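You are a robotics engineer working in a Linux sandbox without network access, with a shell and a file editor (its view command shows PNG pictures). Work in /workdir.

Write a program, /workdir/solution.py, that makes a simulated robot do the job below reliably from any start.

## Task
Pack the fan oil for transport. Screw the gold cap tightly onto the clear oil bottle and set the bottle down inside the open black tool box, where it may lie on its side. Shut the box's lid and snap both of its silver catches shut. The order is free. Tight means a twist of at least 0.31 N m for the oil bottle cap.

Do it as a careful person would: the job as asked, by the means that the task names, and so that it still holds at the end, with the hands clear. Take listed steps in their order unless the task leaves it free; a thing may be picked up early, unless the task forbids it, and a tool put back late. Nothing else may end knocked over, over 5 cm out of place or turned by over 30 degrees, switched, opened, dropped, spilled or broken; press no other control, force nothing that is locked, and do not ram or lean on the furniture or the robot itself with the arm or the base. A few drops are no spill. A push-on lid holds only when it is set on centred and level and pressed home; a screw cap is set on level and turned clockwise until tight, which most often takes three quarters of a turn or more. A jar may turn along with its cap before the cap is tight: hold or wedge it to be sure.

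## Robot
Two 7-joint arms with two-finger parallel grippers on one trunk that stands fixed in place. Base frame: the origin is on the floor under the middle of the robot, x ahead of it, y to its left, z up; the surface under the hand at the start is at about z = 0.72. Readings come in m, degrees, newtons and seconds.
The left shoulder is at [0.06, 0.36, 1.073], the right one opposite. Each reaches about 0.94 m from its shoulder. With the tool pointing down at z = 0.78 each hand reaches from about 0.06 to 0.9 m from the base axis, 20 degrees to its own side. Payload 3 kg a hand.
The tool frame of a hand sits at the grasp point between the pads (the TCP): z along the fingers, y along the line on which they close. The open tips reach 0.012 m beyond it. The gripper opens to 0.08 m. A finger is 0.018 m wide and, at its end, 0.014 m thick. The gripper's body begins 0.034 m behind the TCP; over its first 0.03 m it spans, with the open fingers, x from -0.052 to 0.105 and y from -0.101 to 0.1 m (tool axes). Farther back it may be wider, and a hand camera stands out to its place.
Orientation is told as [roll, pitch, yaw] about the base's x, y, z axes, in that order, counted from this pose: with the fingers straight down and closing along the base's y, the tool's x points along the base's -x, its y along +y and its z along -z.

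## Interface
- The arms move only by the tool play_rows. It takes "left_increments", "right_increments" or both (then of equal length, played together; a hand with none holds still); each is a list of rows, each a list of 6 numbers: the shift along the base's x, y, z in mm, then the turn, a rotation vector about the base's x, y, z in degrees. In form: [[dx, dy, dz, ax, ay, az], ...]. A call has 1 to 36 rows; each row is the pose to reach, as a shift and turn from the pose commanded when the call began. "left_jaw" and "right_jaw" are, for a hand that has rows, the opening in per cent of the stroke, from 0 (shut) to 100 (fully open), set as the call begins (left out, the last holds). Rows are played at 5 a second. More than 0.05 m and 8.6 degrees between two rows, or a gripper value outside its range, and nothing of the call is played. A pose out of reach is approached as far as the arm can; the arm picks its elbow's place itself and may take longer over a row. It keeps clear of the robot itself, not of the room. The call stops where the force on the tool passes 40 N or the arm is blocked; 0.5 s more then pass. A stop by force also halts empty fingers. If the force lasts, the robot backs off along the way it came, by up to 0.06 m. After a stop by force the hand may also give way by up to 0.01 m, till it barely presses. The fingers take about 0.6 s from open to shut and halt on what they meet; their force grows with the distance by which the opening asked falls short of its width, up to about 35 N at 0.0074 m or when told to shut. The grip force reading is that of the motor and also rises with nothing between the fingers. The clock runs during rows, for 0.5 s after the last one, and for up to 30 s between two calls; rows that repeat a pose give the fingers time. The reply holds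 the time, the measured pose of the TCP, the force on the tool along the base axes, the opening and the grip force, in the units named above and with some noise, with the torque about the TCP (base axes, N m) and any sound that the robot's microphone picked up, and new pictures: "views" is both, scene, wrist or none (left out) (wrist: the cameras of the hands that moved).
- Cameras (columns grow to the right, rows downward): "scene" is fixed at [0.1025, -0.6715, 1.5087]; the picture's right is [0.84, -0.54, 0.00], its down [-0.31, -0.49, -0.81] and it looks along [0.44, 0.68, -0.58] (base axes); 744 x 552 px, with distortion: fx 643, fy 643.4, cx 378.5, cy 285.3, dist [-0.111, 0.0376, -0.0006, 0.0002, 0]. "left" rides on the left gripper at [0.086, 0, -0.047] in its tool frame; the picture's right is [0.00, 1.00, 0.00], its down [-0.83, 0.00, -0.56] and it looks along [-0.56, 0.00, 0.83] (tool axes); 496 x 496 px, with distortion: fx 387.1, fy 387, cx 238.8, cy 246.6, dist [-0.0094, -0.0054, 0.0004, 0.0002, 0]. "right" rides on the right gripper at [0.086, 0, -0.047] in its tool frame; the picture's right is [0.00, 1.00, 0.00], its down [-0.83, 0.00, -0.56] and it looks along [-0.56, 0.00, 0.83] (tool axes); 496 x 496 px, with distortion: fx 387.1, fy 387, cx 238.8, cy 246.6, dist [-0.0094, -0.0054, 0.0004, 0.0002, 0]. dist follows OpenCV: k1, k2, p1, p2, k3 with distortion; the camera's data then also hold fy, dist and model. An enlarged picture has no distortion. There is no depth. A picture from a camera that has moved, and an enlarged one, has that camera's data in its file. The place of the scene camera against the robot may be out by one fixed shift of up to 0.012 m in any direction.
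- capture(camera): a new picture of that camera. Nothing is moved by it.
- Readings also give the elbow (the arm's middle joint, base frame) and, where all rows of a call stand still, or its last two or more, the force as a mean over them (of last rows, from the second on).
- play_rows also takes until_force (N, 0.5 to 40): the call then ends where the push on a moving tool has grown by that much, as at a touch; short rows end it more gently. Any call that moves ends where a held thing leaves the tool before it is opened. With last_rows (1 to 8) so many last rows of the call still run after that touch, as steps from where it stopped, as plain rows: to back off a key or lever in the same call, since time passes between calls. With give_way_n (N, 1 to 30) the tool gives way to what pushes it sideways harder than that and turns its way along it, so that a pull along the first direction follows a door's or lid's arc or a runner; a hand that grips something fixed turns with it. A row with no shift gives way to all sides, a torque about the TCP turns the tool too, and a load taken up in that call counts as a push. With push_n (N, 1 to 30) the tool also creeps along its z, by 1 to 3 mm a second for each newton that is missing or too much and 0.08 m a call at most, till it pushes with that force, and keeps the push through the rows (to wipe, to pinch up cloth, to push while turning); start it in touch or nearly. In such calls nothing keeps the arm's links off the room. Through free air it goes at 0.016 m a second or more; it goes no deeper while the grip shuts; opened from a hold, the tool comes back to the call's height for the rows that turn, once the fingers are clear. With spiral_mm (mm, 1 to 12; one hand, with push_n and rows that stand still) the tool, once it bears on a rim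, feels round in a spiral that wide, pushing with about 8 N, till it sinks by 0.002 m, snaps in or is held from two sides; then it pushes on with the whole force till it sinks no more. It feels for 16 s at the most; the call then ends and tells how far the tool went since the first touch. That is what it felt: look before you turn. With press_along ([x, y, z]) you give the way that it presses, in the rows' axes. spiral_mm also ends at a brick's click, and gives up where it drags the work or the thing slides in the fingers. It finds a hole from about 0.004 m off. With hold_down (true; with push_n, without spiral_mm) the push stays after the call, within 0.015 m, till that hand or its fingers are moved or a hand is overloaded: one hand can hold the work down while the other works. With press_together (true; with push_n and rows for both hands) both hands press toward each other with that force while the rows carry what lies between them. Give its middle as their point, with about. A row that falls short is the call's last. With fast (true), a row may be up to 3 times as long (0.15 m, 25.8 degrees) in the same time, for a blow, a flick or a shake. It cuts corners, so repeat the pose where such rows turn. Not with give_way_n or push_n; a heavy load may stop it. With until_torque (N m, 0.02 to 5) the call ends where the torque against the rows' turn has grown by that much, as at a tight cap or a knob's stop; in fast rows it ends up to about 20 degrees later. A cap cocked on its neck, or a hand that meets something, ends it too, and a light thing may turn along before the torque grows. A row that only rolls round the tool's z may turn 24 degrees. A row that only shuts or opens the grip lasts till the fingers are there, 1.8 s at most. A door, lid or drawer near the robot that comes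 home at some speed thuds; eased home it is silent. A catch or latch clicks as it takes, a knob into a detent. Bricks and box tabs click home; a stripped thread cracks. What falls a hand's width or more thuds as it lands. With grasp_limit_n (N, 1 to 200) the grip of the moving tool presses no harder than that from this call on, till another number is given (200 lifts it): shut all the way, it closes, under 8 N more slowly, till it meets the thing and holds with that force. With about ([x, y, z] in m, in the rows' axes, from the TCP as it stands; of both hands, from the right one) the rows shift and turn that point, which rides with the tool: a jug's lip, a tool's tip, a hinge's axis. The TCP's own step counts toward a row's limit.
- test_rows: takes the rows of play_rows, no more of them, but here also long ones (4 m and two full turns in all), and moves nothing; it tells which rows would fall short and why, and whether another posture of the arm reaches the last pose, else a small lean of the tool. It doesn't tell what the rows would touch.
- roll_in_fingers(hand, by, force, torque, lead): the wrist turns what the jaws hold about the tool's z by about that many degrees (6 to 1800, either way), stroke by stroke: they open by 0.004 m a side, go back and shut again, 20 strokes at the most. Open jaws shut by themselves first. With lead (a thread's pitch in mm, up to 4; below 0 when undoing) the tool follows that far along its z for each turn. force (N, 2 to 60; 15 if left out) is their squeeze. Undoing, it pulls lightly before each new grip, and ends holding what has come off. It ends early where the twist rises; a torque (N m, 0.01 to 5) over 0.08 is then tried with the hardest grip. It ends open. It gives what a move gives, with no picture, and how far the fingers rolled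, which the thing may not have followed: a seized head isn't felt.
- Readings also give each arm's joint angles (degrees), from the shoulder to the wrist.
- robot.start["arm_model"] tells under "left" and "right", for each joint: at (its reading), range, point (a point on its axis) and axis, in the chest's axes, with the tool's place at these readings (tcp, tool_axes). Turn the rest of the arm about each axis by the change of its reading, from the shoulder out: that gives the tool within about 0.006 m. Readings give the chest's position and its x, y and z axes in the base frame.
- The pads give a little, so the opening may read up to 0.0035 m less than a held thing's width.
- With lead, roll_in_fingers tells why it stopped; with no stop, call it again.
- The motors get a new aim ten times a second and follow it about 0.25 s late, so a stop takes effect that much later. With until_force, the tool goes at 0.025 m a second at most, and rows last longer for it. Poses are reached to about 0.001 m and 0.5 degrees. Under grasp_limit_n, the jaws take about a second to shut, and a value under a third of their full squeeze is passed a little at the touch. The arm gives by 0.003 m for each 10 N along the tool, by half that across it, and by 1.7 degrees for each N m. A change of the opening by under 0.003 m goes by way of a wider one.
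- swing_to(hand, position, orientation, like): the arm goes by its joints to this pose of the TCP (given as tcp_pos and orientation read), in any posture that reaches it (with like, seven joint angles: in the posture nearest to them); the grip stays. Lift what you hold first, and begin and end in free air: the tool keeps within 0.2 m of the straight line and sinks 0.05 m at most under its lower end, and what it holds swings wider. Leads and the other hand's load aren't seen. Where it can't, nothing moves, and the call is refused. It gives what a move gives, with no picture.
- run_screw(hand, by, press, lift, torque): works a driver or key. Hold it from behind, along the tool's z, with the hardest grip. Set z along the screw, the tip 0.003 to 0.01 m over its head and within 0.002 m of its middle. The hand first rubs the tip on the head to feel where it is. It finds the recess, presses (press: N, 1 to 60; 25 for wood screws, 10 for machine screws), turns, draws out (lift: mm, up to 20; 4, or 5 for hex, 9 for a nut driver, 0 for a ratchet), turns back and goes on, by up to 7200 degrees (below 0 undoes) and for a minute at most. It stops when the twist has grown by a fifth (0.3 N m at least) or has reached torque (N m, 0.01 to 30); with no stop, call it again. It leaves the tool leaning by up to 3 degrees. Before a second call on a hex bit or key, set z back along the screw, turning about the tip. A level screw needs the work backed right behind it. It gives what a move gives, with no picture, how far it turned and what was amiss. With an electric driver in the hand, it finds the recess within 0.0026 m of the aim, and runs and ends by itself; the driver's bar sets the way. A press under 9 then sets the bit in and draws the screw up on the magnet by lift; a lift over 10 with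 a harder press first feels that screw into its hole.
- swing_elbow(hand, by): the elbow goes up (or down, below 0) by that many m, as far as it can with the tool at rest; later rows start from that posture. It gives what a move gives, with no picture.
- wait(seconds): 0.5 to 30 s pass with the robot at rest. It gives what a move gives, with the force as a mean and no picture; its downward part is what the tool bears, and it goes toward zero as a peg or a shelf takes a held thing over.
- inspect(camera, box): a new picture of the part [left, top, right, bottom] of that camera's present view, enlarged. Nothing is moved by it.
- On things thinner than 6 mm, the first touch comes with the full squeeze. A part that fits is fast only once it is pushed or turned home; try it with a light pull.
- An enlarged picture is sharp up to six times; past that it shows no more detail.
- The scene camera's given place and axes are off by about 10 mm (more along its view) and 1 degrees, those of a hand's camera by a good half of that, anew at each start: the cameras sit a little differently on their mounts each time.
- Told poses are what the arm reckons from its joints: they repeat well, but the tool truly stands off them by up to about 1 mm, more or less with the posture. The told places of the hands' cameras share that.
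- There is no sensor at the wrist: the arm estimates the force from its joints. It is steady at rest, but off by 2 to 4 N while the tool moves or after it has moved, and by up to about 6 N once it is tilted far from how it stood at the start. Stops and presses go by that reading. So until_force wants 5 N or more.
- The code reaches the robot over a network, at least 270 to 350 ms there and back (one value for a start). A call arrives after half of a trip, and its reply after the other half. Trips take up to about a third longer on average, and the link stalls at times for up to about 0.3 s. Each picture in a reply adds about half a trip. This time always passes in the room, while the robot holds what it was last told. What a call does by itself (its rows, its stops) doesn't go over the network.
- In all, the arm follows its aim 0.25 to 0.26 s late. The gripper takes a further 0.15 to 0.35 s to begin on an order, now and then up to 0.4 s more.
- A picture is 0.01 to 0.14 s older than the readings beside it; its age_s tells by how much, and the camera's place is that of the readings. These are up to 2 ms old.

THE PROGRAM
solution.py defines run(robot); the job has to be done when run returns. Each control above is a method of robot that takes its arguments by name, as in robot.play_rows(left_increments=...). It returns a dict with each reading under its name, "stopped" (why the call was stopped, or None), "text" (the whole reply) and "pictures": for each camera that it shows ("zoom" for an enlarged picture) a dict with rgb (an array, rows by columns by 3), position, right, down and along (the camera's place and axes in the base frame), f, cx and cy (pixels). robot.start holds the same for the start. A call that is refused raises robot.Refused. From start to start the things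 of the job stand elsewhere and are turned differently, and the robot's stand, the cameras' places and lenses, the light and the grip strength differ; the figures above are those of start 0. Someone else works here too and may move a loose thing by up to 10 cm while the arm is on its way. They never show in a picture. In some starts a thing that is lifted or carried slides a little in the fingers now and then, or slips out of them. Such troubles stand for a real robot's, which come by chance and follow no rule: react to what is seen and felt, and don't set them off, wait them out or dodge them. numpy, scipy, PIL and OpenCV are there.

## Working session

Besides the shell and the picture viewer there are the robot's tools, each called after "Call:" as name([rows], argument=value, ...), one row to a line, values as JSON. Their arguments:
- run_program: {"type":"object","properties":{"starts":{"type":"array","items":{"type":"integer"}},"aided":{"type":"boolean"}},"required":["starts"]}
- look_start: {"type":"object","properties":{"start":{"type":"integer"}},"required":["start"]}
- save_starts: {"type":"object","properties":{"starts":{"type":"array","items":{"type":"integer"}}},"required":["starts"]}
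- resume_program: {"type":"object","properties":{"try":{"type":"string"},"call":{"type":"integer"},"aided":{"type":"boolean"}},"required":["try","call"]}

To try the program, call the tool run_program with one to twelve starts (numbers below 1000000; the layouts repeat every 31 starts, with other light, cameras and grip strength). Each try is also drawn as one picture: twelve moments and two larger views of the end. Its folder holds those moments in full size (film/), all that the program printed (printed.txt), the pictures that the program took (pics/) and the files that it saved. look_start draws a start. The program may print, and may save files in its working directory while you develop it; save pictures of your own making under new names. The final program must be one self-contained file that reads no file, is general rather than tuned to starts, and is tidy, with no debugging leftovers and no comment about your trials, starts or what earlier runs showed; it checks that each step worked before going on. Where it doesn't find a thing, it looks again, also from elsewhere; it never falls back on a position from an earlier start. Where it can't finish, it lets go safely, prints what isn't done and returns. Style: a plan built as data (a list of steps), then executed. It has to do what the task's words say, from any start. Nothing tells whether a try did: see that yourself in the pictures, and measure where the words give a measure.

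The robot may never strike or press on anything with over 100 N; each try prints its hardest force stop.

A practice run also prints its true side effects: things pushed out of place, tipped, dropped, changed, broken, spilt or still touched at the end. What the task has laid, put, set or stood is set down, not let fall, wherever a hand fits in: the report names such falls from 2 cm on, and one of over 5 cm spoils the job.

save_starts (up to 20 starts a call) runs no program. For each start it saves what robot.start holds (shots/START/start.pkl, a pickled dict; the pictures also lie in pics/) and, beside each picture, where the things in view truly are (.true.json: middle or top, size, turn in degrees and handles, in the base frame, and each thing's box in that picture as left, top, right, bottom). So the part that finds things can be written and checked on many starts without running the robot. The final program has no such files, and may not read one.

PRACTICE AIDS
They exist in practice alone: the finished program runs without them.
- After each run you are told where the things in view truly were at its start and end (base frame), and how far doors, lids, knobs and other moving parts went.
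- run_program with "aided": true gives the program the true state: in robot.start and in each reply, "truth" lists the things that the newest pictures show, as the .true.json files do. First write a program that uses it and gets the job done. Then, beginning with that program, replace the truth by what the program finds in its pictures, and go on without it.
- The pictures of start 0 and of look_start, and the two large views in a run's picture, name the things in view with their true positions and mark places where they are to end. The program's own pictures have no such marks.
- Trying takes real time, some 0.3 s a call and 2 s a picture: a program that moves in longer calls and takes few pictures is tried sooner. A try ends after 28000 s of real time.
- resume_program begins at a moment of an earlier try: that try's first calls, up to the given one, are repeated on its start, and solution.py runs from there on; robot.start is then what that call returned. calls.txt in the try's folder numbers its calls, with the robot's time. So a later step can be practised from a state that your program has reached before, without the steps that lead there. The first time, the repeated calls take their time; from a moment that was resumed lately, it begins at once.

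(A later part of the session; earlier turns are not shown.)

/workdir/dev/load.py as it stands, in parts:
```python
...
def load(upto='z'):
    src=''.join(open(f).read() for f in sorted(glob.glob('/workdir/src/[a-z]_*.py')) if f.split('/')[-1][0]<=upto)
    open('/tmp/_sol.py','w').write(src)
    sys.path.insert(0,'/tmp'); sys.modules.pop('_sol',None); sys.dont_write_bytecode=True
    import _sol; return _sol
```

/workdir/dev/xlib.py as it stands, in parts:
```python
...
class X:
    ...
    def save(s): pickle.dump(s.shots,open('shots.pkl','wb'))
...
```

Call:
run_program(starts=[921588,450762,610935,721600,553443,83716,107622,858952,820286,724768], aided=false)

```text
start 921588: the program ran to its end; ended at 366 s after 175 calls; force stops 0; side effects: none; picture: runs/040_start921588/film.png
truly, at the start (base frame, m): oil bottle middle [0.517, 0.299, 0.786], turned -113.0 degrees; tool box top [0.661, -0.326, 0.724], turned 135.0 degrees; tool box lid middle [0.538, -0.45, 0.938], turned to 105.0 degrees (shut 0.0, open 105.0); right tool box catch middle [0.671, -0.156, 0.828], turned to 60.1 degrees (shut 0.0, open 100.0); left tool box catch middle [0.831, -0.313, 0.828], turned to 60.1 degrees (shut 0.0, open 100.0)
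truly, at the end (base frame, m): oil bottle middle [0.732, -0.307, 0.79], turned 150.0 degrees; tool box lid middle [0.662, -0.324, 0.887], turned to -0.0 degrees (shut 0.0, open 105.0); right tool box catch middle [0.661, -0.166, 0.843], turned to 0.0 degrees (shut 0.0, open 100.0); left tool box catch middle [0.821, -0.323, 0.843], turned to 0.0 degrees (shut 0.0, open 100.0)
truly, parts that move: tool box lid turns from 0 (shut) to 105 (open) degrees: 105 at the start, -0 to 105 on the way, -0 at the end; right tool box catch turns from 0 (shut) to 100 (open) degrees: 60.1 at the start, 0 to 60.4 on the way, 0 at the end; left tool box catch turns from 0 (shut) to 100 (open) degrees: 60.1 at the start, 0 to 60.3 on the way, 0 at the end; left table drawer slides from 0 (shut) to 300 (open) mm: 0 at the start, 0 to 0 on the way, 0 at the end; rim ring clip turns from 0 (shut) to 80 (open) degrees: 80 at the start, 80 to 80 on the way, 80 at the end
The cap took a twist of 0.45 N m.
The oil is packed.

start 450762: the program ran to its end; ended at 450 s after 233 calls; force stops 0; side effects: none; picture: runs/040_start450762/film.png
truly, at the start (base frame, m): oil bottle middle [0.608, 0.041, 0.786], turned -41.0 degrees; tool box top [0.729, -0.237, 0.724], turned -105.0 degrees; tool box lid middle [0.897, -0.284, 0.938], turned to 105.0 degrees (shut 0.0, open 105.0); right tool box catch middle [0.576, -0.311, 0.828], turned to 60.1 degrees (shut 0.0, open 100.0); left tool box catch middle [0.635, -0.095, 0.828], turned to 60.1 degrees (shut 0.0, open 100.0)
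truly, at the end (base frame, m): oil bottle middle [0.778, -0.243, 0.79], turned 156.0 degrees; tool box top [0.729, -0.238, 0.724], turned -105.0 degrees; tool box lid middle [0.727, -0.237, 0.887], turned to -0.0 degrees (shut 0.0, open 105.0); right tool box catch middle [0.589, -0.316, 0.843], turned to 0.1 degrees (shut 0.0, open 100.0); left tool box catch middle [0.648, -0.1, 0.843], turned to 0.1 degrees (shut 0.0, open 100.0)
truly, parts that move: tool box lid turns from 0 (shut) to 105 (open) degrees: 105 at the start, -0 to 105 on the way, -0 at the end; right tool box catch turns from 0 (shut) to 100 (open) degrees: 60.1 at the start, 0.1 to 60.3 on the way, 0.1 at the end; left tool box catch turns from 0 (shut) to 100 (open) degrees: 60.1 at the start, 0.1 to 60.3 on the way, 0.1 at the end; left table drawer slides from 0 (shut) to 300 (open) mm: 0 at the start, 0 to 0 on the way, 0 at the end; rim ring clip turns from 0 (shut) to 80 (open) degrees: 80 at the start, 80 to 80 on the way, 80 at the end; right table drawer slides from 0 (shut) to 300 (open) mm: 0 at the start, 0 to 0 on the way, 0 at the end
The cap took a twist of 0.52 N m.
The oil is packed.

start 610935: the program ran to its end; ended at 353 s after 169 calls; force stops 0; side effects: none; picture: runs/040_start610935/film.png
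truly, at the start (base frame, m): oil bottle middle [0.648, 0.157, 0.786], turned 28.0 degrees; tool box top [0.588, -0.278, 0.724], turned -72.0 degrees; tool box lid middle [0.754, -0.224, 0.938], turned to 105.0 degrees (shut 0.0, open 105.0); right tool box catch middle [0.501, -0.424, 0.828], turned to 60.1 degrees (shut 0.0, open 100.0); left tool box catch middle [0.431, -0.211, 0.828], turned to 60.1 degrees (shut 0.0, open 100.0)
truly, at the end (base frame, m): oil bottle middle [0.556, -0.171, 0.79], turned -104.0 degrees; tool box lid middle [0.586, -0.278, 0.887], turned to -0.0 degrees (shut 0.0, open 105.0); right tool box catch middle [0.514, -0.419, 0.843], turned to 0.0 degrees (shut 0.0, open 100.0); left tool box catch middle [0.445, -0.206, 0.843], turned to 0.1 degrees (shut 0.0, open 100.0)
truly, parts that move: tool box lid turns from 0 (shut) to 105 (open) degrees: 105 at the start, -0 to 105 on the way, -0 at the end; right tool box catch turns from 0 (shut) to 100 (open) degrees: 60.1 at the start, 0 to 60.3 on the way, 0 at the end; left tool box catch turns from 0 (shut) to 100 (open) degrees: 60.1 at the start, 0.1 to 60.3 on the way, 0.1 at the end; left table drawer slides from 0 (shut) to 300 (open) mm: 0 at the start, 0 to 0 on the way, 0 at the end; rim ring clip turns from 0 (shut) to 80 (open) degrees: 80 at the start, 80 to 80 on the way, 80 at the end; right table drawer slides from 0 (shut) to 300 (open) mm: 0 at the start, 0 to 0 on the way, 0 at the end
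The cap took a twist of 0.59 N m.
The oil is packed.

start 721600: the program ran to its end; ended at 385 s after 183 calls; force stops 0; side effects: none; picture: runs/040_start721600/film.png
truly, at the start (base frame, m): oil bottle middle [0.498, 0.189, 0.786], turned 47.0 degrees; tool box top [0.574, -0.28, 0.724], turned 74.0 degrees; tool box lid middle [0.406, -0.233, 0.938], turned to 105.0 degrees (shut 0.0, open 105.0); right tool box catch middle [0.728, -0.207, 0.828], turned to 60.1 degrees (shut 0.0, open 100.0); left tool box catch middle [0.667, -0.422, 0.828], turned to 60.1 degrees (shut 0.0, open 100.0)
truly, at the end (base frame, m): oil bottle middle [0.629, -0.326, 0.79], turned -88.0 degrees; tool box lid middle [0.576, -0.28, 0.887], turned to -0.0 degrees (shut 0.0, open 105.0); right tool box catch middle [0.714, -0.202, 0.843], turned to 0.1 degrees (shut 0.0, open 100.0); left tool box catch middle [0.654, -0.418, 0.843], turned to 0.0 degrees (shut 0.0, open 100.0)
truly, parts that move: tool box lid turns from 0 (shut) to 105 (open) degrees: 105 at the start, -0 to 105 on the way, -0 at the end; right tool box catch turns from 0 (shut) to 100 (open) degrees: 60.1 at the start, 0.1 to 60.3 on the way, 0.1 at the end; left tool box catch turns from 0 (shut) to 100 (open) degrees: 60.1 at the start, 0 to 60.3 on the way, 0 at the end; left table drawer slides from 0 (shut) to 300 (open) mm: 0 at the start, 0 to 0 on the way, 0 at the end; rim ring clip turns from 0 (shut) to 80 (open) degrees: 80 at the start, 80 to 80 on the way, 80 at the end
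The cap took a twist of 0.52 N m.
The oil is packed.

start 553443: the program ran to its end; ended at 404 s after 205 calls; force stops 0; side effects: none; picture: runs/040_start553443/film.png
truly, at the start (base frame, m): oil bottle middle [0.566, 0.371, 0.786], turned -131.0 degrees; tool box top [0.593, -0.162, 0.724], turned -82.0 degrees; tool box lid middle [0.766, -0.137, 0.938], turned to 105.0 degrees (shut 0.0, open 105.0); right tool box catch middle [0.483, -0.292, 0.828], turned to 60.1 degrees (shut 0.0, open 100.0); left tool box catch middle [0.45, -0.07, 0.828], turned to 60.1 degrees (shut 0.0, open 100.0)
truly, at the end (base frame, m): oil bottle middle [0.582, -0.048, 0.79], turned 86.0 degrees; tool box lid middle [0.591, -0.162, 0.887], turned to -0.0 degrees (shut 0.0, open 105.0); right tool box catch middle [0.496, -0.289, 0.843], turned to 0.0 degrees (shut 0.0, open 100.0); left tool box catch middle [0.464, -0.067, 0.843], turned to 0.0 degrees (shut 0.0, open 100.0)
truly, parts that move: tool box lid turns from 0 (shut) to 105 (open) degrees: 105 at the start, -0 to 105 on the way, -0 at the end; right tool box catch turns from 0 (shut) to 100 (open) degrees: 60.1 at the start, 0 to 60.3 on the way, 0 at the end; left tool box catch turns from 0 (shut) to 100 (open) degrees: 60.1 at the start, 0 to 60.3 on the way, 0 at the end; left table drawer slides from 0 (shut) to 300 (open) mm: 0 at the start, 0 to 0 on the way, 0 at the end; rim ring clip turns from 0 (shut) to 80 (open) degrees: 80 at the start, 80 to 80 on the way, 80 at the end; right table drawer slides from 0 (shut) to 300 (open) mm: 0 at the start, 0 to 0 on the way, 0 at the end
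The cap took a twist of 0.56 N m.
The oil is packed.

start 83716: the program ran to its end; ended at 395 s after 190 calls; force stops 0; side effects: none; picture: runs/040_start83716/film.png
truly, at the start (base frame, m): oil bottle middle [0.487, 0.408, 0.786], turned 66.0 degrees; tool box top [0.521, -0.186, 0.724], turned 74.0 degrees; tool box lid middle [0.353, -0.139, 0.938], turned to 105.0 degrees (shut 0.0, open 105.0); right tool box catch middle [0.675, -0.113, 0.828], turned to 60.1 degrees (shut 0.0, open 100.0); left tool box catch middle [0.614, -0.328, 0.828], turned to 60.1 degrees (shut 0.0, open 100.0)
truly, at the end (base frame, m): oil bottle middle [0.573, -0.235, 0.79], turned -100.0 degrees; tool box lid middle [0.523, -0.186, 0.887], turned to -0.0 degrees (shut 0.0, open 105.0); right tool box catch middle [0.661, -0.108, 0.843], turned to 0.1 degrees (shut 0.0, open 100.0); left tool box catch middle [0.601, -0.324, 0.843], turned to 0.0 degrees (shut 0.0, open 100.0)
truly, parts that move: tool box lid turns from 0 (shut) to 105 (open) degrees: 105 at the start, -0 to 105 on the way, -0 at the end; right tool box catch turns from 0 (shut) to 100 (open) degrees: 60.1 at the start, 0.1 to 60.3 on the way, 0.1 at the end; left tool box catch turns from 0 (shut) to 100 (open) degrees: 60.1 at the start, 0 to 60.3 on the way, 0 at the end; left table drawer slides from 0 (shut) to 300 (open) mm: 0 at the start, 0 to 0 on the way, 0 at the end; rim ring clip turns from 0 (shut) to 80 (open) degrees: 80 at the start, 80 to 80 on the way, 80 at the end
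The cap took a twist of 0.46 N m.
The oil is packed.

start 107622: the program ran to its end; ended at 362 s after 172 calls; force stops 0; side effects: none; picture: runs/040_start107622/film.png
truly, at the start (base frame, m): oil bottle middle [0.592, 0.189, 0.786], turned -135.0 degrees; tool box top [0.515, -0.267, 0.724], turned -113.0 degrees; tool box lid middle [0.676, -0.335, 0.938], turned to 105.0 degrees (shut 0.0, open 105.0); right tool box catch middle [0.353, -0.321, 0.828], turned to 60.1 degrees (shut 0.0, open 100.0); left tool box catch middle [0.44, -0.114, 0.828], turned to 60.1 degrees (shut 0.0, open 100.0); tool box middle [0.514, -0.267, 0.781], turned -113.0 degrees; tape measure middle [0.535, -0.362, 0.757], turned 67.0 degrees
truly, at the end (base frame, m): oil bottle middle [0.56, -0.164, 0.79], turned 98.0 degrees; tool box lid middle [0.513, -0.266, 0.887], turned to -0.0 degrees (shut 0.0, open 105.0); right tool box catch middle [0.366, -0.326, 0.843], turned to 0.1 degrees (shut 0.0, open 100.0); left tool box catch middle [0.453, -0.12, 0.843], turned to 0.1 degrees (shut 0.0, open 100.0)
truly, parts that move: tool box lid turns from 0 (shut) to 105 (open) degrees: 105 at the start, -0 to 105 on the way, -0 at the end; right tool box catch turns from 0 (shut) to 100 (open) degrees: 60.1 at the start, 0.1 to 60.3 on the way, 0.1 at the end; left tool box catch turns from 0 (shut) to 100 (open) degrees: 60.1 at the start, 0.1 to 60.3 on the way, 0.1 at the end; left table drawer slides from 0 (shut) to 300 (open) mm: 0 at the start, 0 to 0 on the way, 0 at the end; rim ring clip turns from 0 (shut) to 80 (open) degrees: 80 at the start, 80 to 80 on the way, 80 at the end; right table drawer slides from 0 (shut) to 300 (open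) mm: 0 at the start, 0 to 0 on the way, 0 at the end
The cap took a twist of 0.46 N m.
The oil is packed.

start 858952: the program ran to its end; ended at 393 s after 188 calls; force stops 0; side effects: none; picture: runs/040_start858952/film.png
truly, at the start (base frame, m): oil bottle middle [0.496, 0.191, 0.786], turned 169.0 degrees; tool box top [0.558, -0.098, 0.724], turned 103.0 degrees; tool box lid middle [0.388, -0.139, 0.938], turned to 105.0 degrees (shut 0.0, open 105.0); right tool box catch middle [0.656, 0.041, 0.828], turned to 60.1 degrees (shut 0.0, open 100.0); left tool box catch middle [0.709, -0.177, 0.828], turned to 60.1 degrees (shut 0.0, open 100.0)
truly, at the end (base frame, m): oil bottle middle [0.622, -0.119, 0.79], turned 92.0 degrees; tool box top [0.558, -0.099, 0.724], turned 103.0 degrees; tool box lid middle [0.56, -0.098, 0.887], turned to -0.0 degrees (shut 0.0, open 105.0); right tool box catch middle [0.643, 0.037, 0.843], turned to 0.1 degrees (shut 0.0, open 100.0); left tool box catch middle [0.695, -0.181, 0.843], turned to 0.0 degrees (shut 0.0, open 100.0)
truly, parts that move: tool box lid turns from 0 (shut) to 105 (open) degrees: 105 at the start, -0 to 105 on the way, -0 at the end; right tool box catch turns from 0 (shut) to 100 (open) degrees: 60.1 at the start, 0.1 to 60.3 on the way, 0.1 at the end; left tool box catch turns from 0 (shut) to 100 (open) degrees: 60.1 at the start, 0 to 60.3 on the way, 0 at the end; left table drawer slides from 0 (shut) to 300 (open) mm: 0 at the start, 0 to 0 on the way, 0 at the end; rim ring clip turns from 0 (shut) to 80 (open) degrees: 80 at the start, 80 to 80 on the way, 80 at the end
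The cap took a twist of 0.41 N m.
The oil is packed.

start 820286: the program ran to its end; ended at 414 s after 215 calls; force stops 0; side effects: none; picture: runs/040_start820286/film.png
truly, at the start (base frame, m): oil bottle middle [0.542, 0.073, 0.786], turned 43.0 degrees; tool box top [0.647, -0.234, 0.724], turned -114.0 degrees; tool box lid middle [0.807, -0.304, 0.938], turned to 105.0 degrees (shut 0.0, open 105.0); right tool box catch middle [0.485, -0.285, 0.828], turned to 60.1 degrees (shut 0.0, open 100.0); left tool box catch middle [0.574, -0.08, 0.828], turned to 60.1 degrees (shut 0.0, open 100.0)
truly, at the end (base frame, m): oil bottle middle [0.7, -0.245, 0.79], turned -89.0 degrees; tool box lid middle [0.645, -0.234, 0.887], turned to -0.0 degrees (shut 0.0, open 105.0); right tool box catch middle [0.497, -0.292, 0.843], turned to 0.1 degrees (shut 0.0, open 100.0); left tool box catch middle [0.587, -0.086, 0.843], turned to 0.1 degrees (shut 0.0, open 100.0)
truly, parts that move: tool box lid turns from 0 (shut) to 105 (open) degrees: 105 at the start, -0 to 105 on the way, -0 at the end; right tool box catch turns from 0 (shut) to 100 (open) degrees: 60.1 at the start, 0.1 to 60.3 on the way, 0.1 at the end; left tool box catch turns from 0 (shut) to 100 (open) degrees: 60.1 at the start, 0.1 to 60.3 on the way, 0.1 at the end; left table drawer slides from 0 (shut) to 300 (open) mm: 0 at the start, 0 to 0 on the way, 0 at the end; rim ring clip turns from 0 (shut) to 80 (open) degrees: 80 at the start, 80 to 80 on the way, 80 at the end; right table drawer slides from 0 (shut) to 300 (open) mm: 0 at the start, 0 to 0 on the way, 0 at the end
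The cap took a twist of 0.43 N m.
The oil is packed.

start 724768: the program ran to its end; ended at 526 s after 303 calls; force stops 0; side effects: oil bottle was dropped, not set down; picture: runs/040_start724768/film.png
truly, at the start (base frame, m): oil bottle middle [0.571, 0.314, 0.786], turned -171.0 degrees; tool box top [0.504, -0.184, 0.724], turned 106.0 degrees; tool box lid middle [0.336, -0.233, 0.938], turned to 105.0 degrees (shut 0.0, open 105.0); right tool box catch middle [0.596, -0.041, 0.828], turned to 60.1 degrees (shut 0.0, open 100.0); left tool box catch middle [0.658, -0.256, 0.828], turned to 60.1 degrees (shut 0.0, open 100.0)
truly, at the end (base frame, m): oil bottle middle [0.71, -0.556, 0.019], turned -91.0 degrees; tool box top [0.504, -0.184, 0.724], turned 106.0 degrees; tool box lid middle [0.336, -0.233, 0.938], turned to 105.0 degrees (shut 0.0, open 105.0); right tool box catch middle [0.596, -0.041, 0.828], turned to 60.2 degrees (shut 0.0, open 100.0); left tool box catch middle [0.658, -0.256, 0.828], turned to 60.2 degrees (shut 0.0, open 100.0)
truly, parts that move: tool box lid turns from 0 (shut) to 105 (open) degrees: 105 at the start, 105 to 105 on the way, 105 at the end; right tool box catch turns from 0 (shut) to 100 (open) degrees: 60.1 at the start, 60.1 to 60.2 on the way, 60.2 at the end; left tool box catch turns from 0 (shut) to 100 (open) degrees: 60.1 at the start, 60.1 to 60.2 on the way, 60.2 at the end; left table drawer slides from 0 (shut) to 300 (open) mm: 0 at the start, 0 to 0 on the way, 0 at the end; rim ring clip turns from 0 (shut) to 80 (open) degrees: 80 at the start, 80 to 80 on the way, 80 at the end
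The cap took a twist of 0.62 N m.
Couldn't stand the bottle in the box: the bottle isn't seen in the box
Couldn't find the things: the cap isn't seen
Couldn't find the things: the cap isn't seen
Couldn't find the things: the cap isn't seen
Couldn't find the things: the cap isn't seen
Couldn't find the things: the cap isn't seen
Not achieved: the bottle is in the box; the lid is shut; the left catch is shut; the right catch is shut
```

View /workdir/runs/040_start724768/film.png

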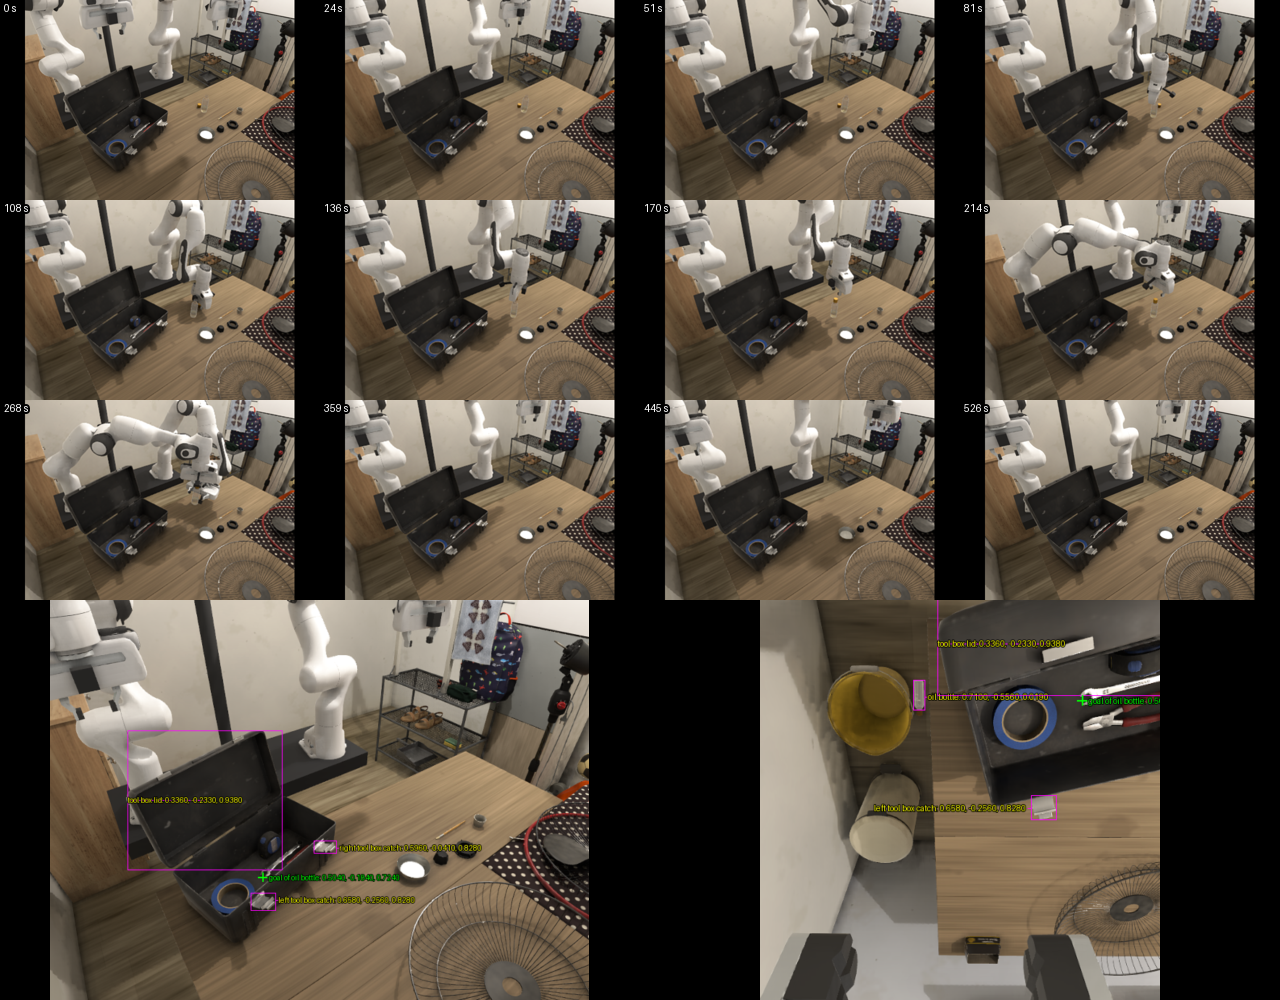

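```bash
cd /workdir; cp solution.py /tmp/final_040.py; cp -r src dev/src_v5; d=runs/040_start724768; ls $d $d/film; ls $d/pics | grep png | tr '\n' ' '; sed -n 100,165p $d/calls.txt | cut -c1-260
```

```text
runs/040_start724768:
calls.txt
film
film.png
pics
printed.txt
solution.py

runs/040_start724768/film:
00_0s.png
01_24s.png
02_51s.png
03_81s.png
04_108s.png
05_136s.png
06_170s.png
07_214s.png
08_268s.png
09_359s.png
10_445s.png
11_526s.png
000_left.png 000_right.png 000_scene.png 007_left.png 009_left.png 013_left.png 016_left.png 019_left.png 023_right.png 026_right.png 029_right.png 032_right.png 035_right.png 042_left.png 045_left.png 068_left.png 070_left.png 075_left.png 078_left.png 093_left.png 095_left.png 130_left.png 133_left.png 157_right.png 159_right.png 168_right.png 172_right.png 201_right.png 204_right.png 206_right.png 210_left.png 212_left.png 216_left.png 219_left.png 222_left.png 224_right.png 227_right.png 230_right.png 233_right.png 235_right.png 240_left.png 242_left.png 245_left.png 248_left.png 251_right.png 253_right.png 257_right.png 260_right.png 265_left.png 268_left.png 271_left.png 273_left.png 276_left.png 279_right.png 281_right.png 285_right.png 287_right.png 290_right.png 294_left.png 297_left.png 300_left.png 303_left.png 306_left.png 308_right.png 310_right.png 314_right.png 317_right.png 319_right.png 323_left.png 325_left.png 329_left.png 332_left.png 335_right.png 337_right.png 340_right.png 343_right.png 100 156.7 s play_rows
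101 159.5 s play_rows
102 160.9 s play_rows
103 162.3 s play_rows
104 164.0 s swing_to
105 165.0 s play_rows
106 165.2 s capture
107 170.0 s play_rows
108 170.3 s capture
109 172.8 s play_rows
110 175.7 s swing_to
111 178.5 s swing_to
112 179.5 s play_rows
113 181.9 s play_rows
114 182.9 s play_rows
115 183.9 s play_rows
116 185.5 s play_rows
117 190.6 s play_rows
118 195.6 s play_rows
119 196.6 s play_rows
120 198.2 s play_rows
121 199.6 s play_rows
122 202.9 s swing_to
123 205.9 s swing_to
124 208.4 s swing_to
125 210.9 s swing_to
126 212.7 s swing_to
127 213.7 s play_rows
128 214.0 s capture
129 219.5 s play_rows
130 219.8 s capture
131 221.8 s play_rows
132 223.0 s swing_to
133 224.2 s play_rows
134 226.6 s play_rows
135 227.6 s play_rows
136 228.6 s play_rows
137 230.2 s play_rows
138 232.7 s capture
139 240.2 s play_rows
140 241.3 s play_rows
141 241.6 s capture
142 243.4 s play_rows
143 246.0 s swing_to
144 248.6 s swing_to
145 250.1 s swing_to
146 252.1 s play_rows
147 253.9 s play_rows
148 255.5 s play_rows
149 257.1 s play_rows
150 258.7 s play_rows
151 260.3 s play_rows
152 261.9 s play_rows
153 263.4 s play_rows
154 265.0 s play_rows
155 266.2 s play_rows
156 268.0 s play_rows
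157 270.0 s play_rows
158 272.8 s swing_to
159 275.6 s swing_to
160 282.7 s play_rows
161 290.7 s play_rows
162 291.9 s play_rows
163 293.2 s play_rows
164 294.2 s play_rows
165 295.8 s play_rows
```

```bash
cd /workdir; d=runs/040_start724768; sed -n 160,180p $d/calls.txt; python3 - <<'E'
from PIL import Image
import json
d='/workdir/runs/040_start724768/pics/'
n=['168_right','172_right','201_right','204_right','206_right','224_right']
im=Image.new('RGB',(496*3,496*2))
for i,k in enumerate(n):
    im.paste(Image.open(d+k+'.png'),(496*(i%3),496*(i//3)))
    j=json.load(open(d+k+'.json')); print(k,j.get('position'),j.get('along'))
im.save('/tmp/m724.png')
E
```

```text
160 282.7 s play_rows
161 290.7 s play_rows
162 291.9 s play_rows
163 293.2 s play_rows
164 294.2 s play_rows
165 295.8 s play_rows
166 297.1 s play_rows
167 297.4 s capture
168 301.3 s swing_to
169 301.6 s capture
170 305.6 s swing_to
171 305.9 s capture
172 309.6 s play_rows
173 310.6 s play_rows
174 313.2 s swing_to
175 313.4 s capture
176 316.9 s swing_to
177 317.2 s capture
178 319.4 s swing_to
179 321.4 s swing_to
180 321.7 s capture
168_right [0.4906, 0.2659, 0.8924] [0.4906, -0.2836, -0.824]
172_right [0.6485, 0.2012, 1.0005] [-0.5472, 0.1467, -0.824]
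201_right [0.5115, -0.2604, 0.9569] [0.3959, 0.3993, -0.827]
204_right [0.4352, -0.0664, 1.3082] [0.1667, -0.2868, -0.9434]
206_right [0.4349, -0.3038, 1.3081] [0.166, 0.2899, -0.9426]
224_right [0.3349, -0.4202, 1.2982] [0.561, 0.0039, -0.8278]
```

View /tmp/m724.png

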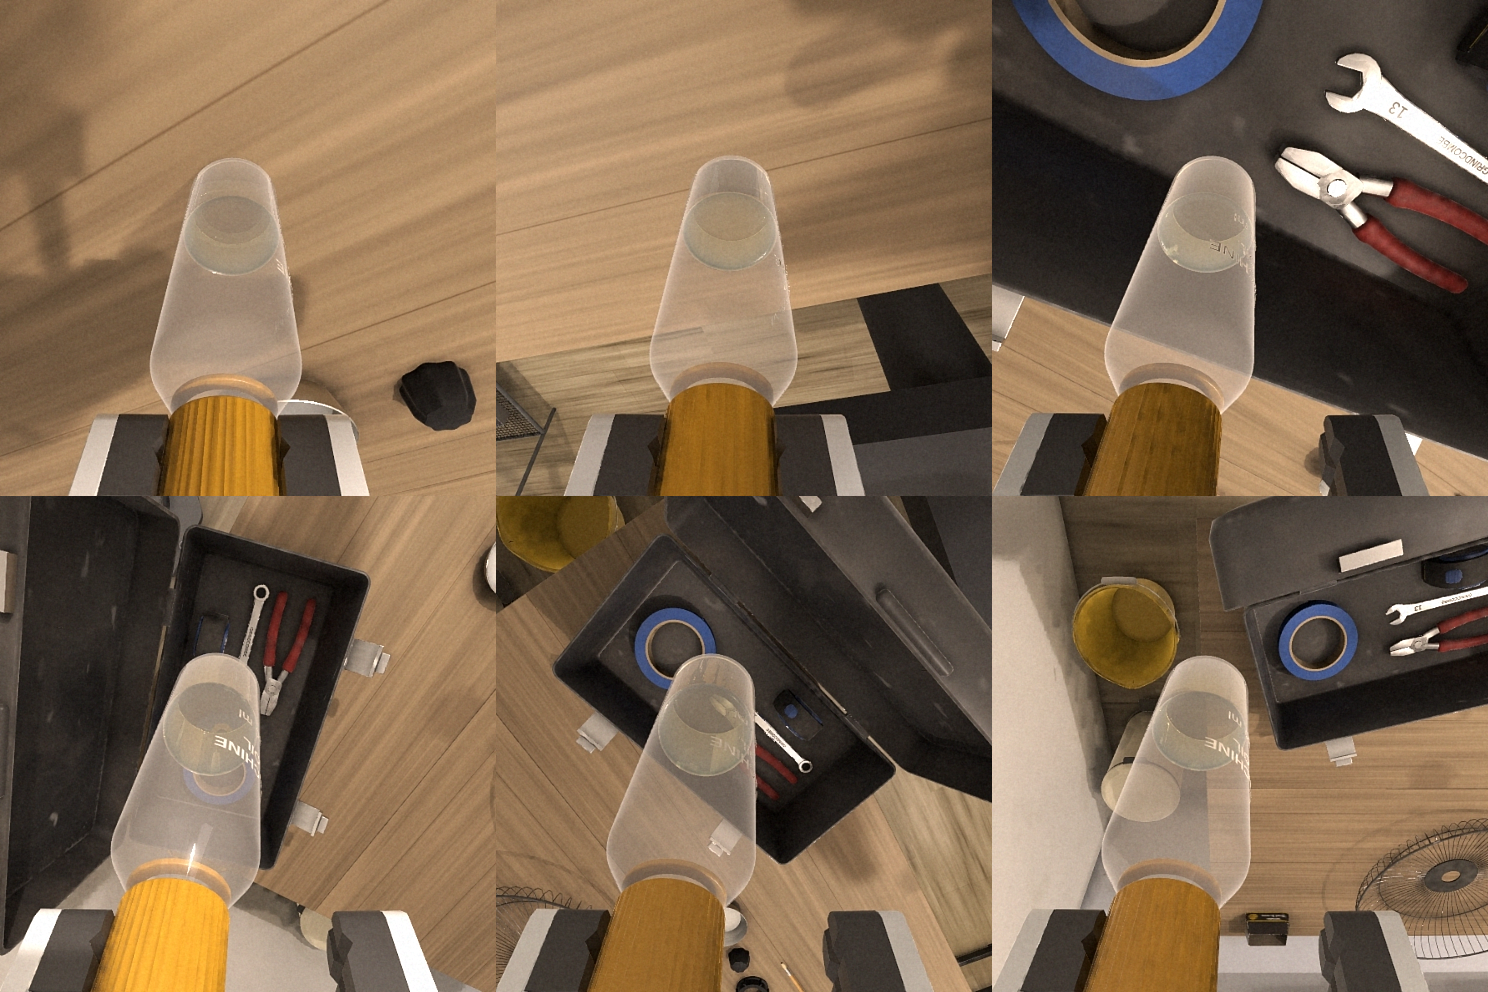

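```bash
cd /workdir; cat dev/exp.sh; cat dev/xlib.py | head -80; cat dev/e12.py | head -40; sed -n 1,140p src/b_vision.py
```

```text
#!/bin/bash
# exp.sh FILE : dev build whose run() is taken from FILE
cd /workdir; cat src/[a-z]_*.py $1 dev/wrap.py > solution.py
import numpy as np, cv2, pickle, json, time
from scipy.spatial.transform import Rotation as Rot
R0=np.diag([-1.,1,-1])
def rot(axis,deg):
    a=np.array(axis,float); return Rot.from_rotvec(a/np.linalg.norm(a)*np.radians(deg)).as_matrix()
def rpy2R(o): return Rot.from_euler('xyz',o,degrees=True).as_matrix()@R0
def R2rpy(R): return Rot.from_matrix(R@R0.T).as_euler('xyz',degrees=True).tolist()
def down(yaw,pitch=0): return rot([0,0,1],yaw)@rot([0,1,0],pitch)@R0
class X:
    def __init__(s,robot):
        s.r=robot; s.s=robot.start; s.n=0; s.shots=[]
    def pose(s,h): return np.array(s.s[h+'_tcp_pos']),rpy2R(s.s[h+'_orientation'])
    def call(s,name,**k):
        r=getattr(s.r,name)(**k)
        if 'left_tcp_pos' in r: s.s=r
        return r
    def rows(s,h,p,R,step=0.04,ang=8):
        p0,Ra=s.pose(h)
        if R is None: R=Ra
        d=np.array(p)-p0; rv=Rot.from_matrix(R@Ra.T).as_rotvec(degrees=True)
        n=int(min(36,max(1,np.ceil(np.linalg.norm(d)/step),np.ceil(np.linalg.norm(rv)/ang))))
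        return [[*(d*1000*i/n).tolist(),*(rv*i/n).tolist()] for i in range(1,n+1)]
    def move(s,h,p,R=None,step=0.04,ang=8,jaw=None,v=True,**k):
        k[h+'_increments']=s.rows(h,p,R,step,ang)
        if jaw is not None: k[h+'_jaw']=jaw
        r=s.call('play_rows',**k)
        if v: s.show(h,r,'move '+str(np.round(p,4)))
        return r
    def rel(s,h,rows,jaw=None,**k):
        k[h+'_increments']=[list(map(float,x)) for x in rows]
        if jaw is not None: k[h+'_jaw']=jaw
        r=s.call('play_rows',**k); s.show(h,r,'rel'); return r
    def jaw(s,h,j,**k): return s.rel(h,[[0]*6]*2,jaw=j,**k)
    def show(s,h,r,tag=''):
        extra=[l for l in r['text'].split('\n') if not l.startswith(('left_','right_','chest','time')) and 'joints allow' not in l]
        print(f"{h[0]} p={r[h+'_tcp_pos']} o={r[h+'_orientation']} F={r[h+'_ft_force']} w={r[h+'_width']} {[e[:90] for e in extra] or ''}",[(k,r[k]) for k in r if 'sound' in k or 'heard' in k] or '')
    def snap(s,cam,box=None):
        r=s.call('capture',camera=cam) if box is None else s.call('inspect',camera=cam,box=box)
        s.shots.append((cam,r,{k:v for k,v in s.s.items() if k!='pictures'}))
        return r
    def save(s): pickle.dump(s.shots,open('shots.pkl','wb'))
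    def truth(s,r=None):
        T={}
        t=(r or s.s).get('truth')
        if isinstance(t,dict): t=t.get('things',t)
        for x in t or []: T.setdefault(x['name'],{}).update(x)
        return T
def tr(x,cam,names):
    T=x.truth(x.snap(cam))
    print('    ',' | '.join(n+' '+' '.join(str(T[n][k]) for k in ('centre','yaw','tilt','now') if k in T[n]) for n in names if n in T))
    return T
B=['oil bottle','oil bottle cap']; z=np.array([0,0,1.])
H=np.array([[0,0,-1],[1,0,0],[0,-1,0]],float).T
from ed import *
sub('a_head.py','''between which things are looked for
''','''between which things are looked for
MAP_STEP = 0.005
''')
sub('f_job.py','''        self.edge = None            # of the table
''','''        self.edge = None            # of the table
        self.free = None            # a map of how far each place on it is from any thing
''')
cut('f_job.py','    def free_spots(self','    def park(self','''    def gap_to_things(self, places):
        return ndimage.map_coordinates(self.free, (places[:, :2] - np.min(TABLE_AREA, axis=1)).T / MAP_STEP, order=1)

    def free_spots(self, near):
        """Places on the table round this one where a thing can be put, each with a cost, the best first."""
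        places = grid(around(near, 0.3), 0.02).reshape(-1, 3) + above((0, 0), 0)
        spots = [(place, self.cramped(place) + ramp(gap, 0.08, 0) + 3 * level_distance(place, near))
                 for place, gap in zip(places, self.gap_to_things(places)) if gap > 0.035]
        return sorted((spot for spot in spots if np.isfinite(spot[1])), key=itemgetter(1))

    def among_things(self, options, radius):
        """Makes those ways dearer whose open fingers come down near other things."""
        tips = np.outer([-1, 1], [0, radius + SLACK, 0])
        return [Option(way, cost + ramp(self.gap_to_things(way[1].to_base(tips)), 0.015, 0).sum())
                for way, cost in options]

''')
sub('f_job.py','''    middle, gold = find_cap(job.views, job.box)
''','''    job.free = free_room(job.views, job.box, grid(TABLE_AREA, MAP_STEP) + above((0, 0), 0.008), MAP_STEP)
    middle, gold = find_cap(job.views, job.box)
''')
sub('f_job.py','''    return job.best_hand(options, job.fixtures(TABLE) + job.standing_bottle(), 2 * radius + SLACK)''',
'''    fixed = job.fixtures(TABLE) + job.standing_bottle()
    return job.best_hand(job.among_things(options, radius), fixed, 2 * radius + SLACK)''')
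sub('f_job.py','take(job, hand, hand.plan(options, job.room(hand, TABLE)))','take(job, hand, hand.plan(job.among_things(options, CAP_RADIUS), job.room(hand, TABLE)))')
sub('f_job.py','raising_ways(cap.p, yaw, 0, 62,','raising_ways(cap.p, yaw, 0, 70,')
sub('f_job.py','TRIES = 4','TRIES = 5')
s=open('fake.py').read().replace('if step<0.005:','if step<0.0045:'); open('fake.py','w').write(s)
for f in ('t_lying.py','t_capdrop.py'):
    s=open(f).read().replace("        def mot(","        job.free=S.free_room(0,0,S.grid(S.TABLE_AREA,S.MAP_STEP)+S.above((0,0),0.008),0)\n        def mot("); open(f,'w').write(s)
# ---------------------------------------------------------------- pictures

def tool_pose(reply, hand):
    tilt = Rotation.from_euler("xyz", reply[f"{hand}_orientation"], degrees=True).as_matrix()
    return Pose(np.array(reply[f"{hand}_tcp_pos"], float), tilt @ FINGERS_DOWN)


def ramp(value, zero, one):
    return np.clip((value - zero) / (one - zero), 0, 1)


class View:
    """A hand camera's picture. The mount (shift and turn) corrects the camera's told place."""

    def __init__(self, picture, tool, width, mount):
        self.picture, self.tool, self.width = picture, tool, width
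        self.rgb = picture["rgb"]
        self.told = Pose(np.array(picture["position"], float),
                         np.array([picture["right"], picture["down"], picture["along"]]).T)
        self.camera = self.mounted(mount)
        self.focal = np.array([picture["f"], picture.get("fy", picture["f"])])
        self.centre = np.array([picture["cx"], picture["cy"]])
        self.dist = np.array(picture.get("dist", np.zeros(5)), float)

    def mounted(self, mount):
        return Pose(self.told.to_base(mount[:3]),
                    self.told.R @ Rotation.from_rotvec(mount[3:]).as_matrix())

    def remounted(self, mount):
        return View(self.picture, self.tool, self.width, mount)

    def project(self, points):
        local = self.camera.from_base(points)
        xy = local[..., :2] / np.maximum(local[..., 2:], 0.01)
        r2 = np.minimum((xy ** 2).sum(-1, keepdims=True), 1.0)
        return self.centre + self.focal * xy * (1 + self.dist[0] * r2 + self.dist[1] * r2 ** 2)

    def rays(self, pixels):
        """Directions, in the camera's axes, in which these pixels look."""
        xy = (np.asarray(pixels, float).reshape(-1, 1, 2) - self.centre) / self.focal
        xy = cv2.undistortPoints(xy, np.eye(3), self.dist).reshape(-1, 2)
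        return unit(np.c_[xy, np.ones(len(xy))])

    def silhouette(self, *hulls, shrink=1):
        mask = np.zeros([size // shrink for size in self.rgb.shape[:2]], np.uint8)
        for points in hulls:
            corners = cv2.convexHull(self.project(points).astype(np.float32))
            cv2.fillConvexPoly(mask, ((corners + 0.5) // shrink).astype(np.int32), 1)
        return mask

    @staticmethod
    def sample(image, pixels):
        return ndimage.map_coordinates(image, [pixels[..., 1], pixels[..., 0]], order=1)

    def sees(self, pixels):
        return self.sample(self.unhidden, pixels) > 0.99

    @cached_property
    def unhidden(self):
        """One where the hand's own fingers don't hide the room."""
        half = self.width / 2
        finger = np.array([[x, half + y, z] for x in (-0.011, 0.011) for y, z in (
            (-0.002, 0.014), (0.017, 0.014), (-0.002, -0.034), (0.034, -0.034), (0.03, -0.015))])
        hidden = self.silhouette(*(self.tool.to_base(finger * [1, side, 1]) for side in (-1, 1)))
        return (hidden == 0).astype(np.float32)

    @cached_property
    def tones(self):
        """Brightness, red over blue and red over green, as logarithms, less those of the table."""
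        red, green, blue = cv2.split(np.log(cv2.GaussianBlur(self.rgb.astype(np.float32), (0, 0), 0.7) + 8))
        tones = np.stack([(red + green) / 2, red - blue, red - green])
        seen = tones[:, ::4, ::4][:, self.unhidden[::4, ::4] > 0]
        warmth = seen[1] + seen[2]
        wood = seen[:, np.abs(warmth - np.percentile(warmth, 85)) < 0.06]
        return tones - np.median(wood, axis=1)[:, None, None]

    @cached_property
    def dark(self):
        return -2 * np.exp(self.tones[0] / 2)

    @cached_property
    def black(self):
        return ramp(self.tones[0], -0.1, -0.6) * ramp(self.tones[1], -0.14, -0.3)

    @cached_property
    def black_gain(self):
        return cv2.resize((self.black - 0.35) * self.unhidden, None, fx=0.25, fy=0.25,
                          interpolation=cv2.INTER_AREA)

    @cached_property
    def gold(self):
        return cv2.GaussianBlur(ramp(self.tones[1], 0.1, 0.5) * ramp(self.tones[2], 0.55, 0.35), (0, 0), 1.0)

    @cached_property
    def warm(self):
        return self.tones[1]

    @cached_property
    def blue(self):
        return self.tones[0] + self.tones[2] / 2 - self.tones[1]


def calibrate(views):
    """The mount that makes features matched between the views of one hand's camera agree."""
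    sift = cv2.SIFT_create(2500, contrastThreshold=0.012, edgeThreshold=12, enable_precise_upscale=True)
    features = []
    for view in views:
        grey = (255 * (cv2.cvtColor(view.rgb, cv2.COLOR_RGB2GRAY) / 255) ** 0.7).astype(np.uint8)
        mask = cv2.erode(view.unhidden.astype(np.uint8), np.ones((61, 61), np.uint8))
        points, codes = sift.detectAndCompute(grey, mask)
        if len(points) > 10:
            features.append((view, view.rays([point.pt for point in points]),
                             np.sqrt(codes / codes.sum(1, keepdims=True))))

    def miss(mount, view_a, rays_a, view_b, rays_b):
        a, b = view_a.mounted(mount), view_b.mounted(mount)
        base, rays_a, rays_b = unit(b.p - a.p), rays_a @ a.R.T, rays_b @ b.R.T
        across_a, across_b = np.cross(base, rays_a), np.cross(base, rays_b)
        spread = np.sqrt((across_a ** 2).sum(-1) + (across_b ** 2).sum(-1))
        return np.einsum("...i,...i", across_a, rays_b) / spread * view_a.focal[0]

    mount, matches = np.zeros(6), []
    for (view_a, rays_a, codes_a), (view_b, rays_b, codes_b) in itertools.combinations(features, 2):
        if np.linalg.norm(view_a.told.p - view_b.told.p) < 0.04:
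            continue
        unlike = np.sqrt(np.maximum(2 - 2 * codes_a @ codes_b.T, 0))
        unlike[np.abs(miss(mount, view_a, rays_a[:, None], view_b, rays_b[None])) > 16] = 2
        best, two = unlike.argmin(1), np.partition(unlike, 1, axis=1)
        good = ((two[:, 0] < np.minimum(0.75 * two[:, 1], 0.42))
                & (unlike.argmin(0)[best] == np.arange(len(best))))
        matches.append((view_a, rays_a[good], view_b, rays_b[best[good]]))

    def misses(m):
        return np.concatenate([miss(m, *match) for match in matches] + [m[:3] * 60, m[3:] * 30])

    for scale in (4, 1.2, 0.4):
        mount = least_squares(misses, mount, loss="cauchy", f_scale=scale, x_scale=0.01).x
    return mount
```

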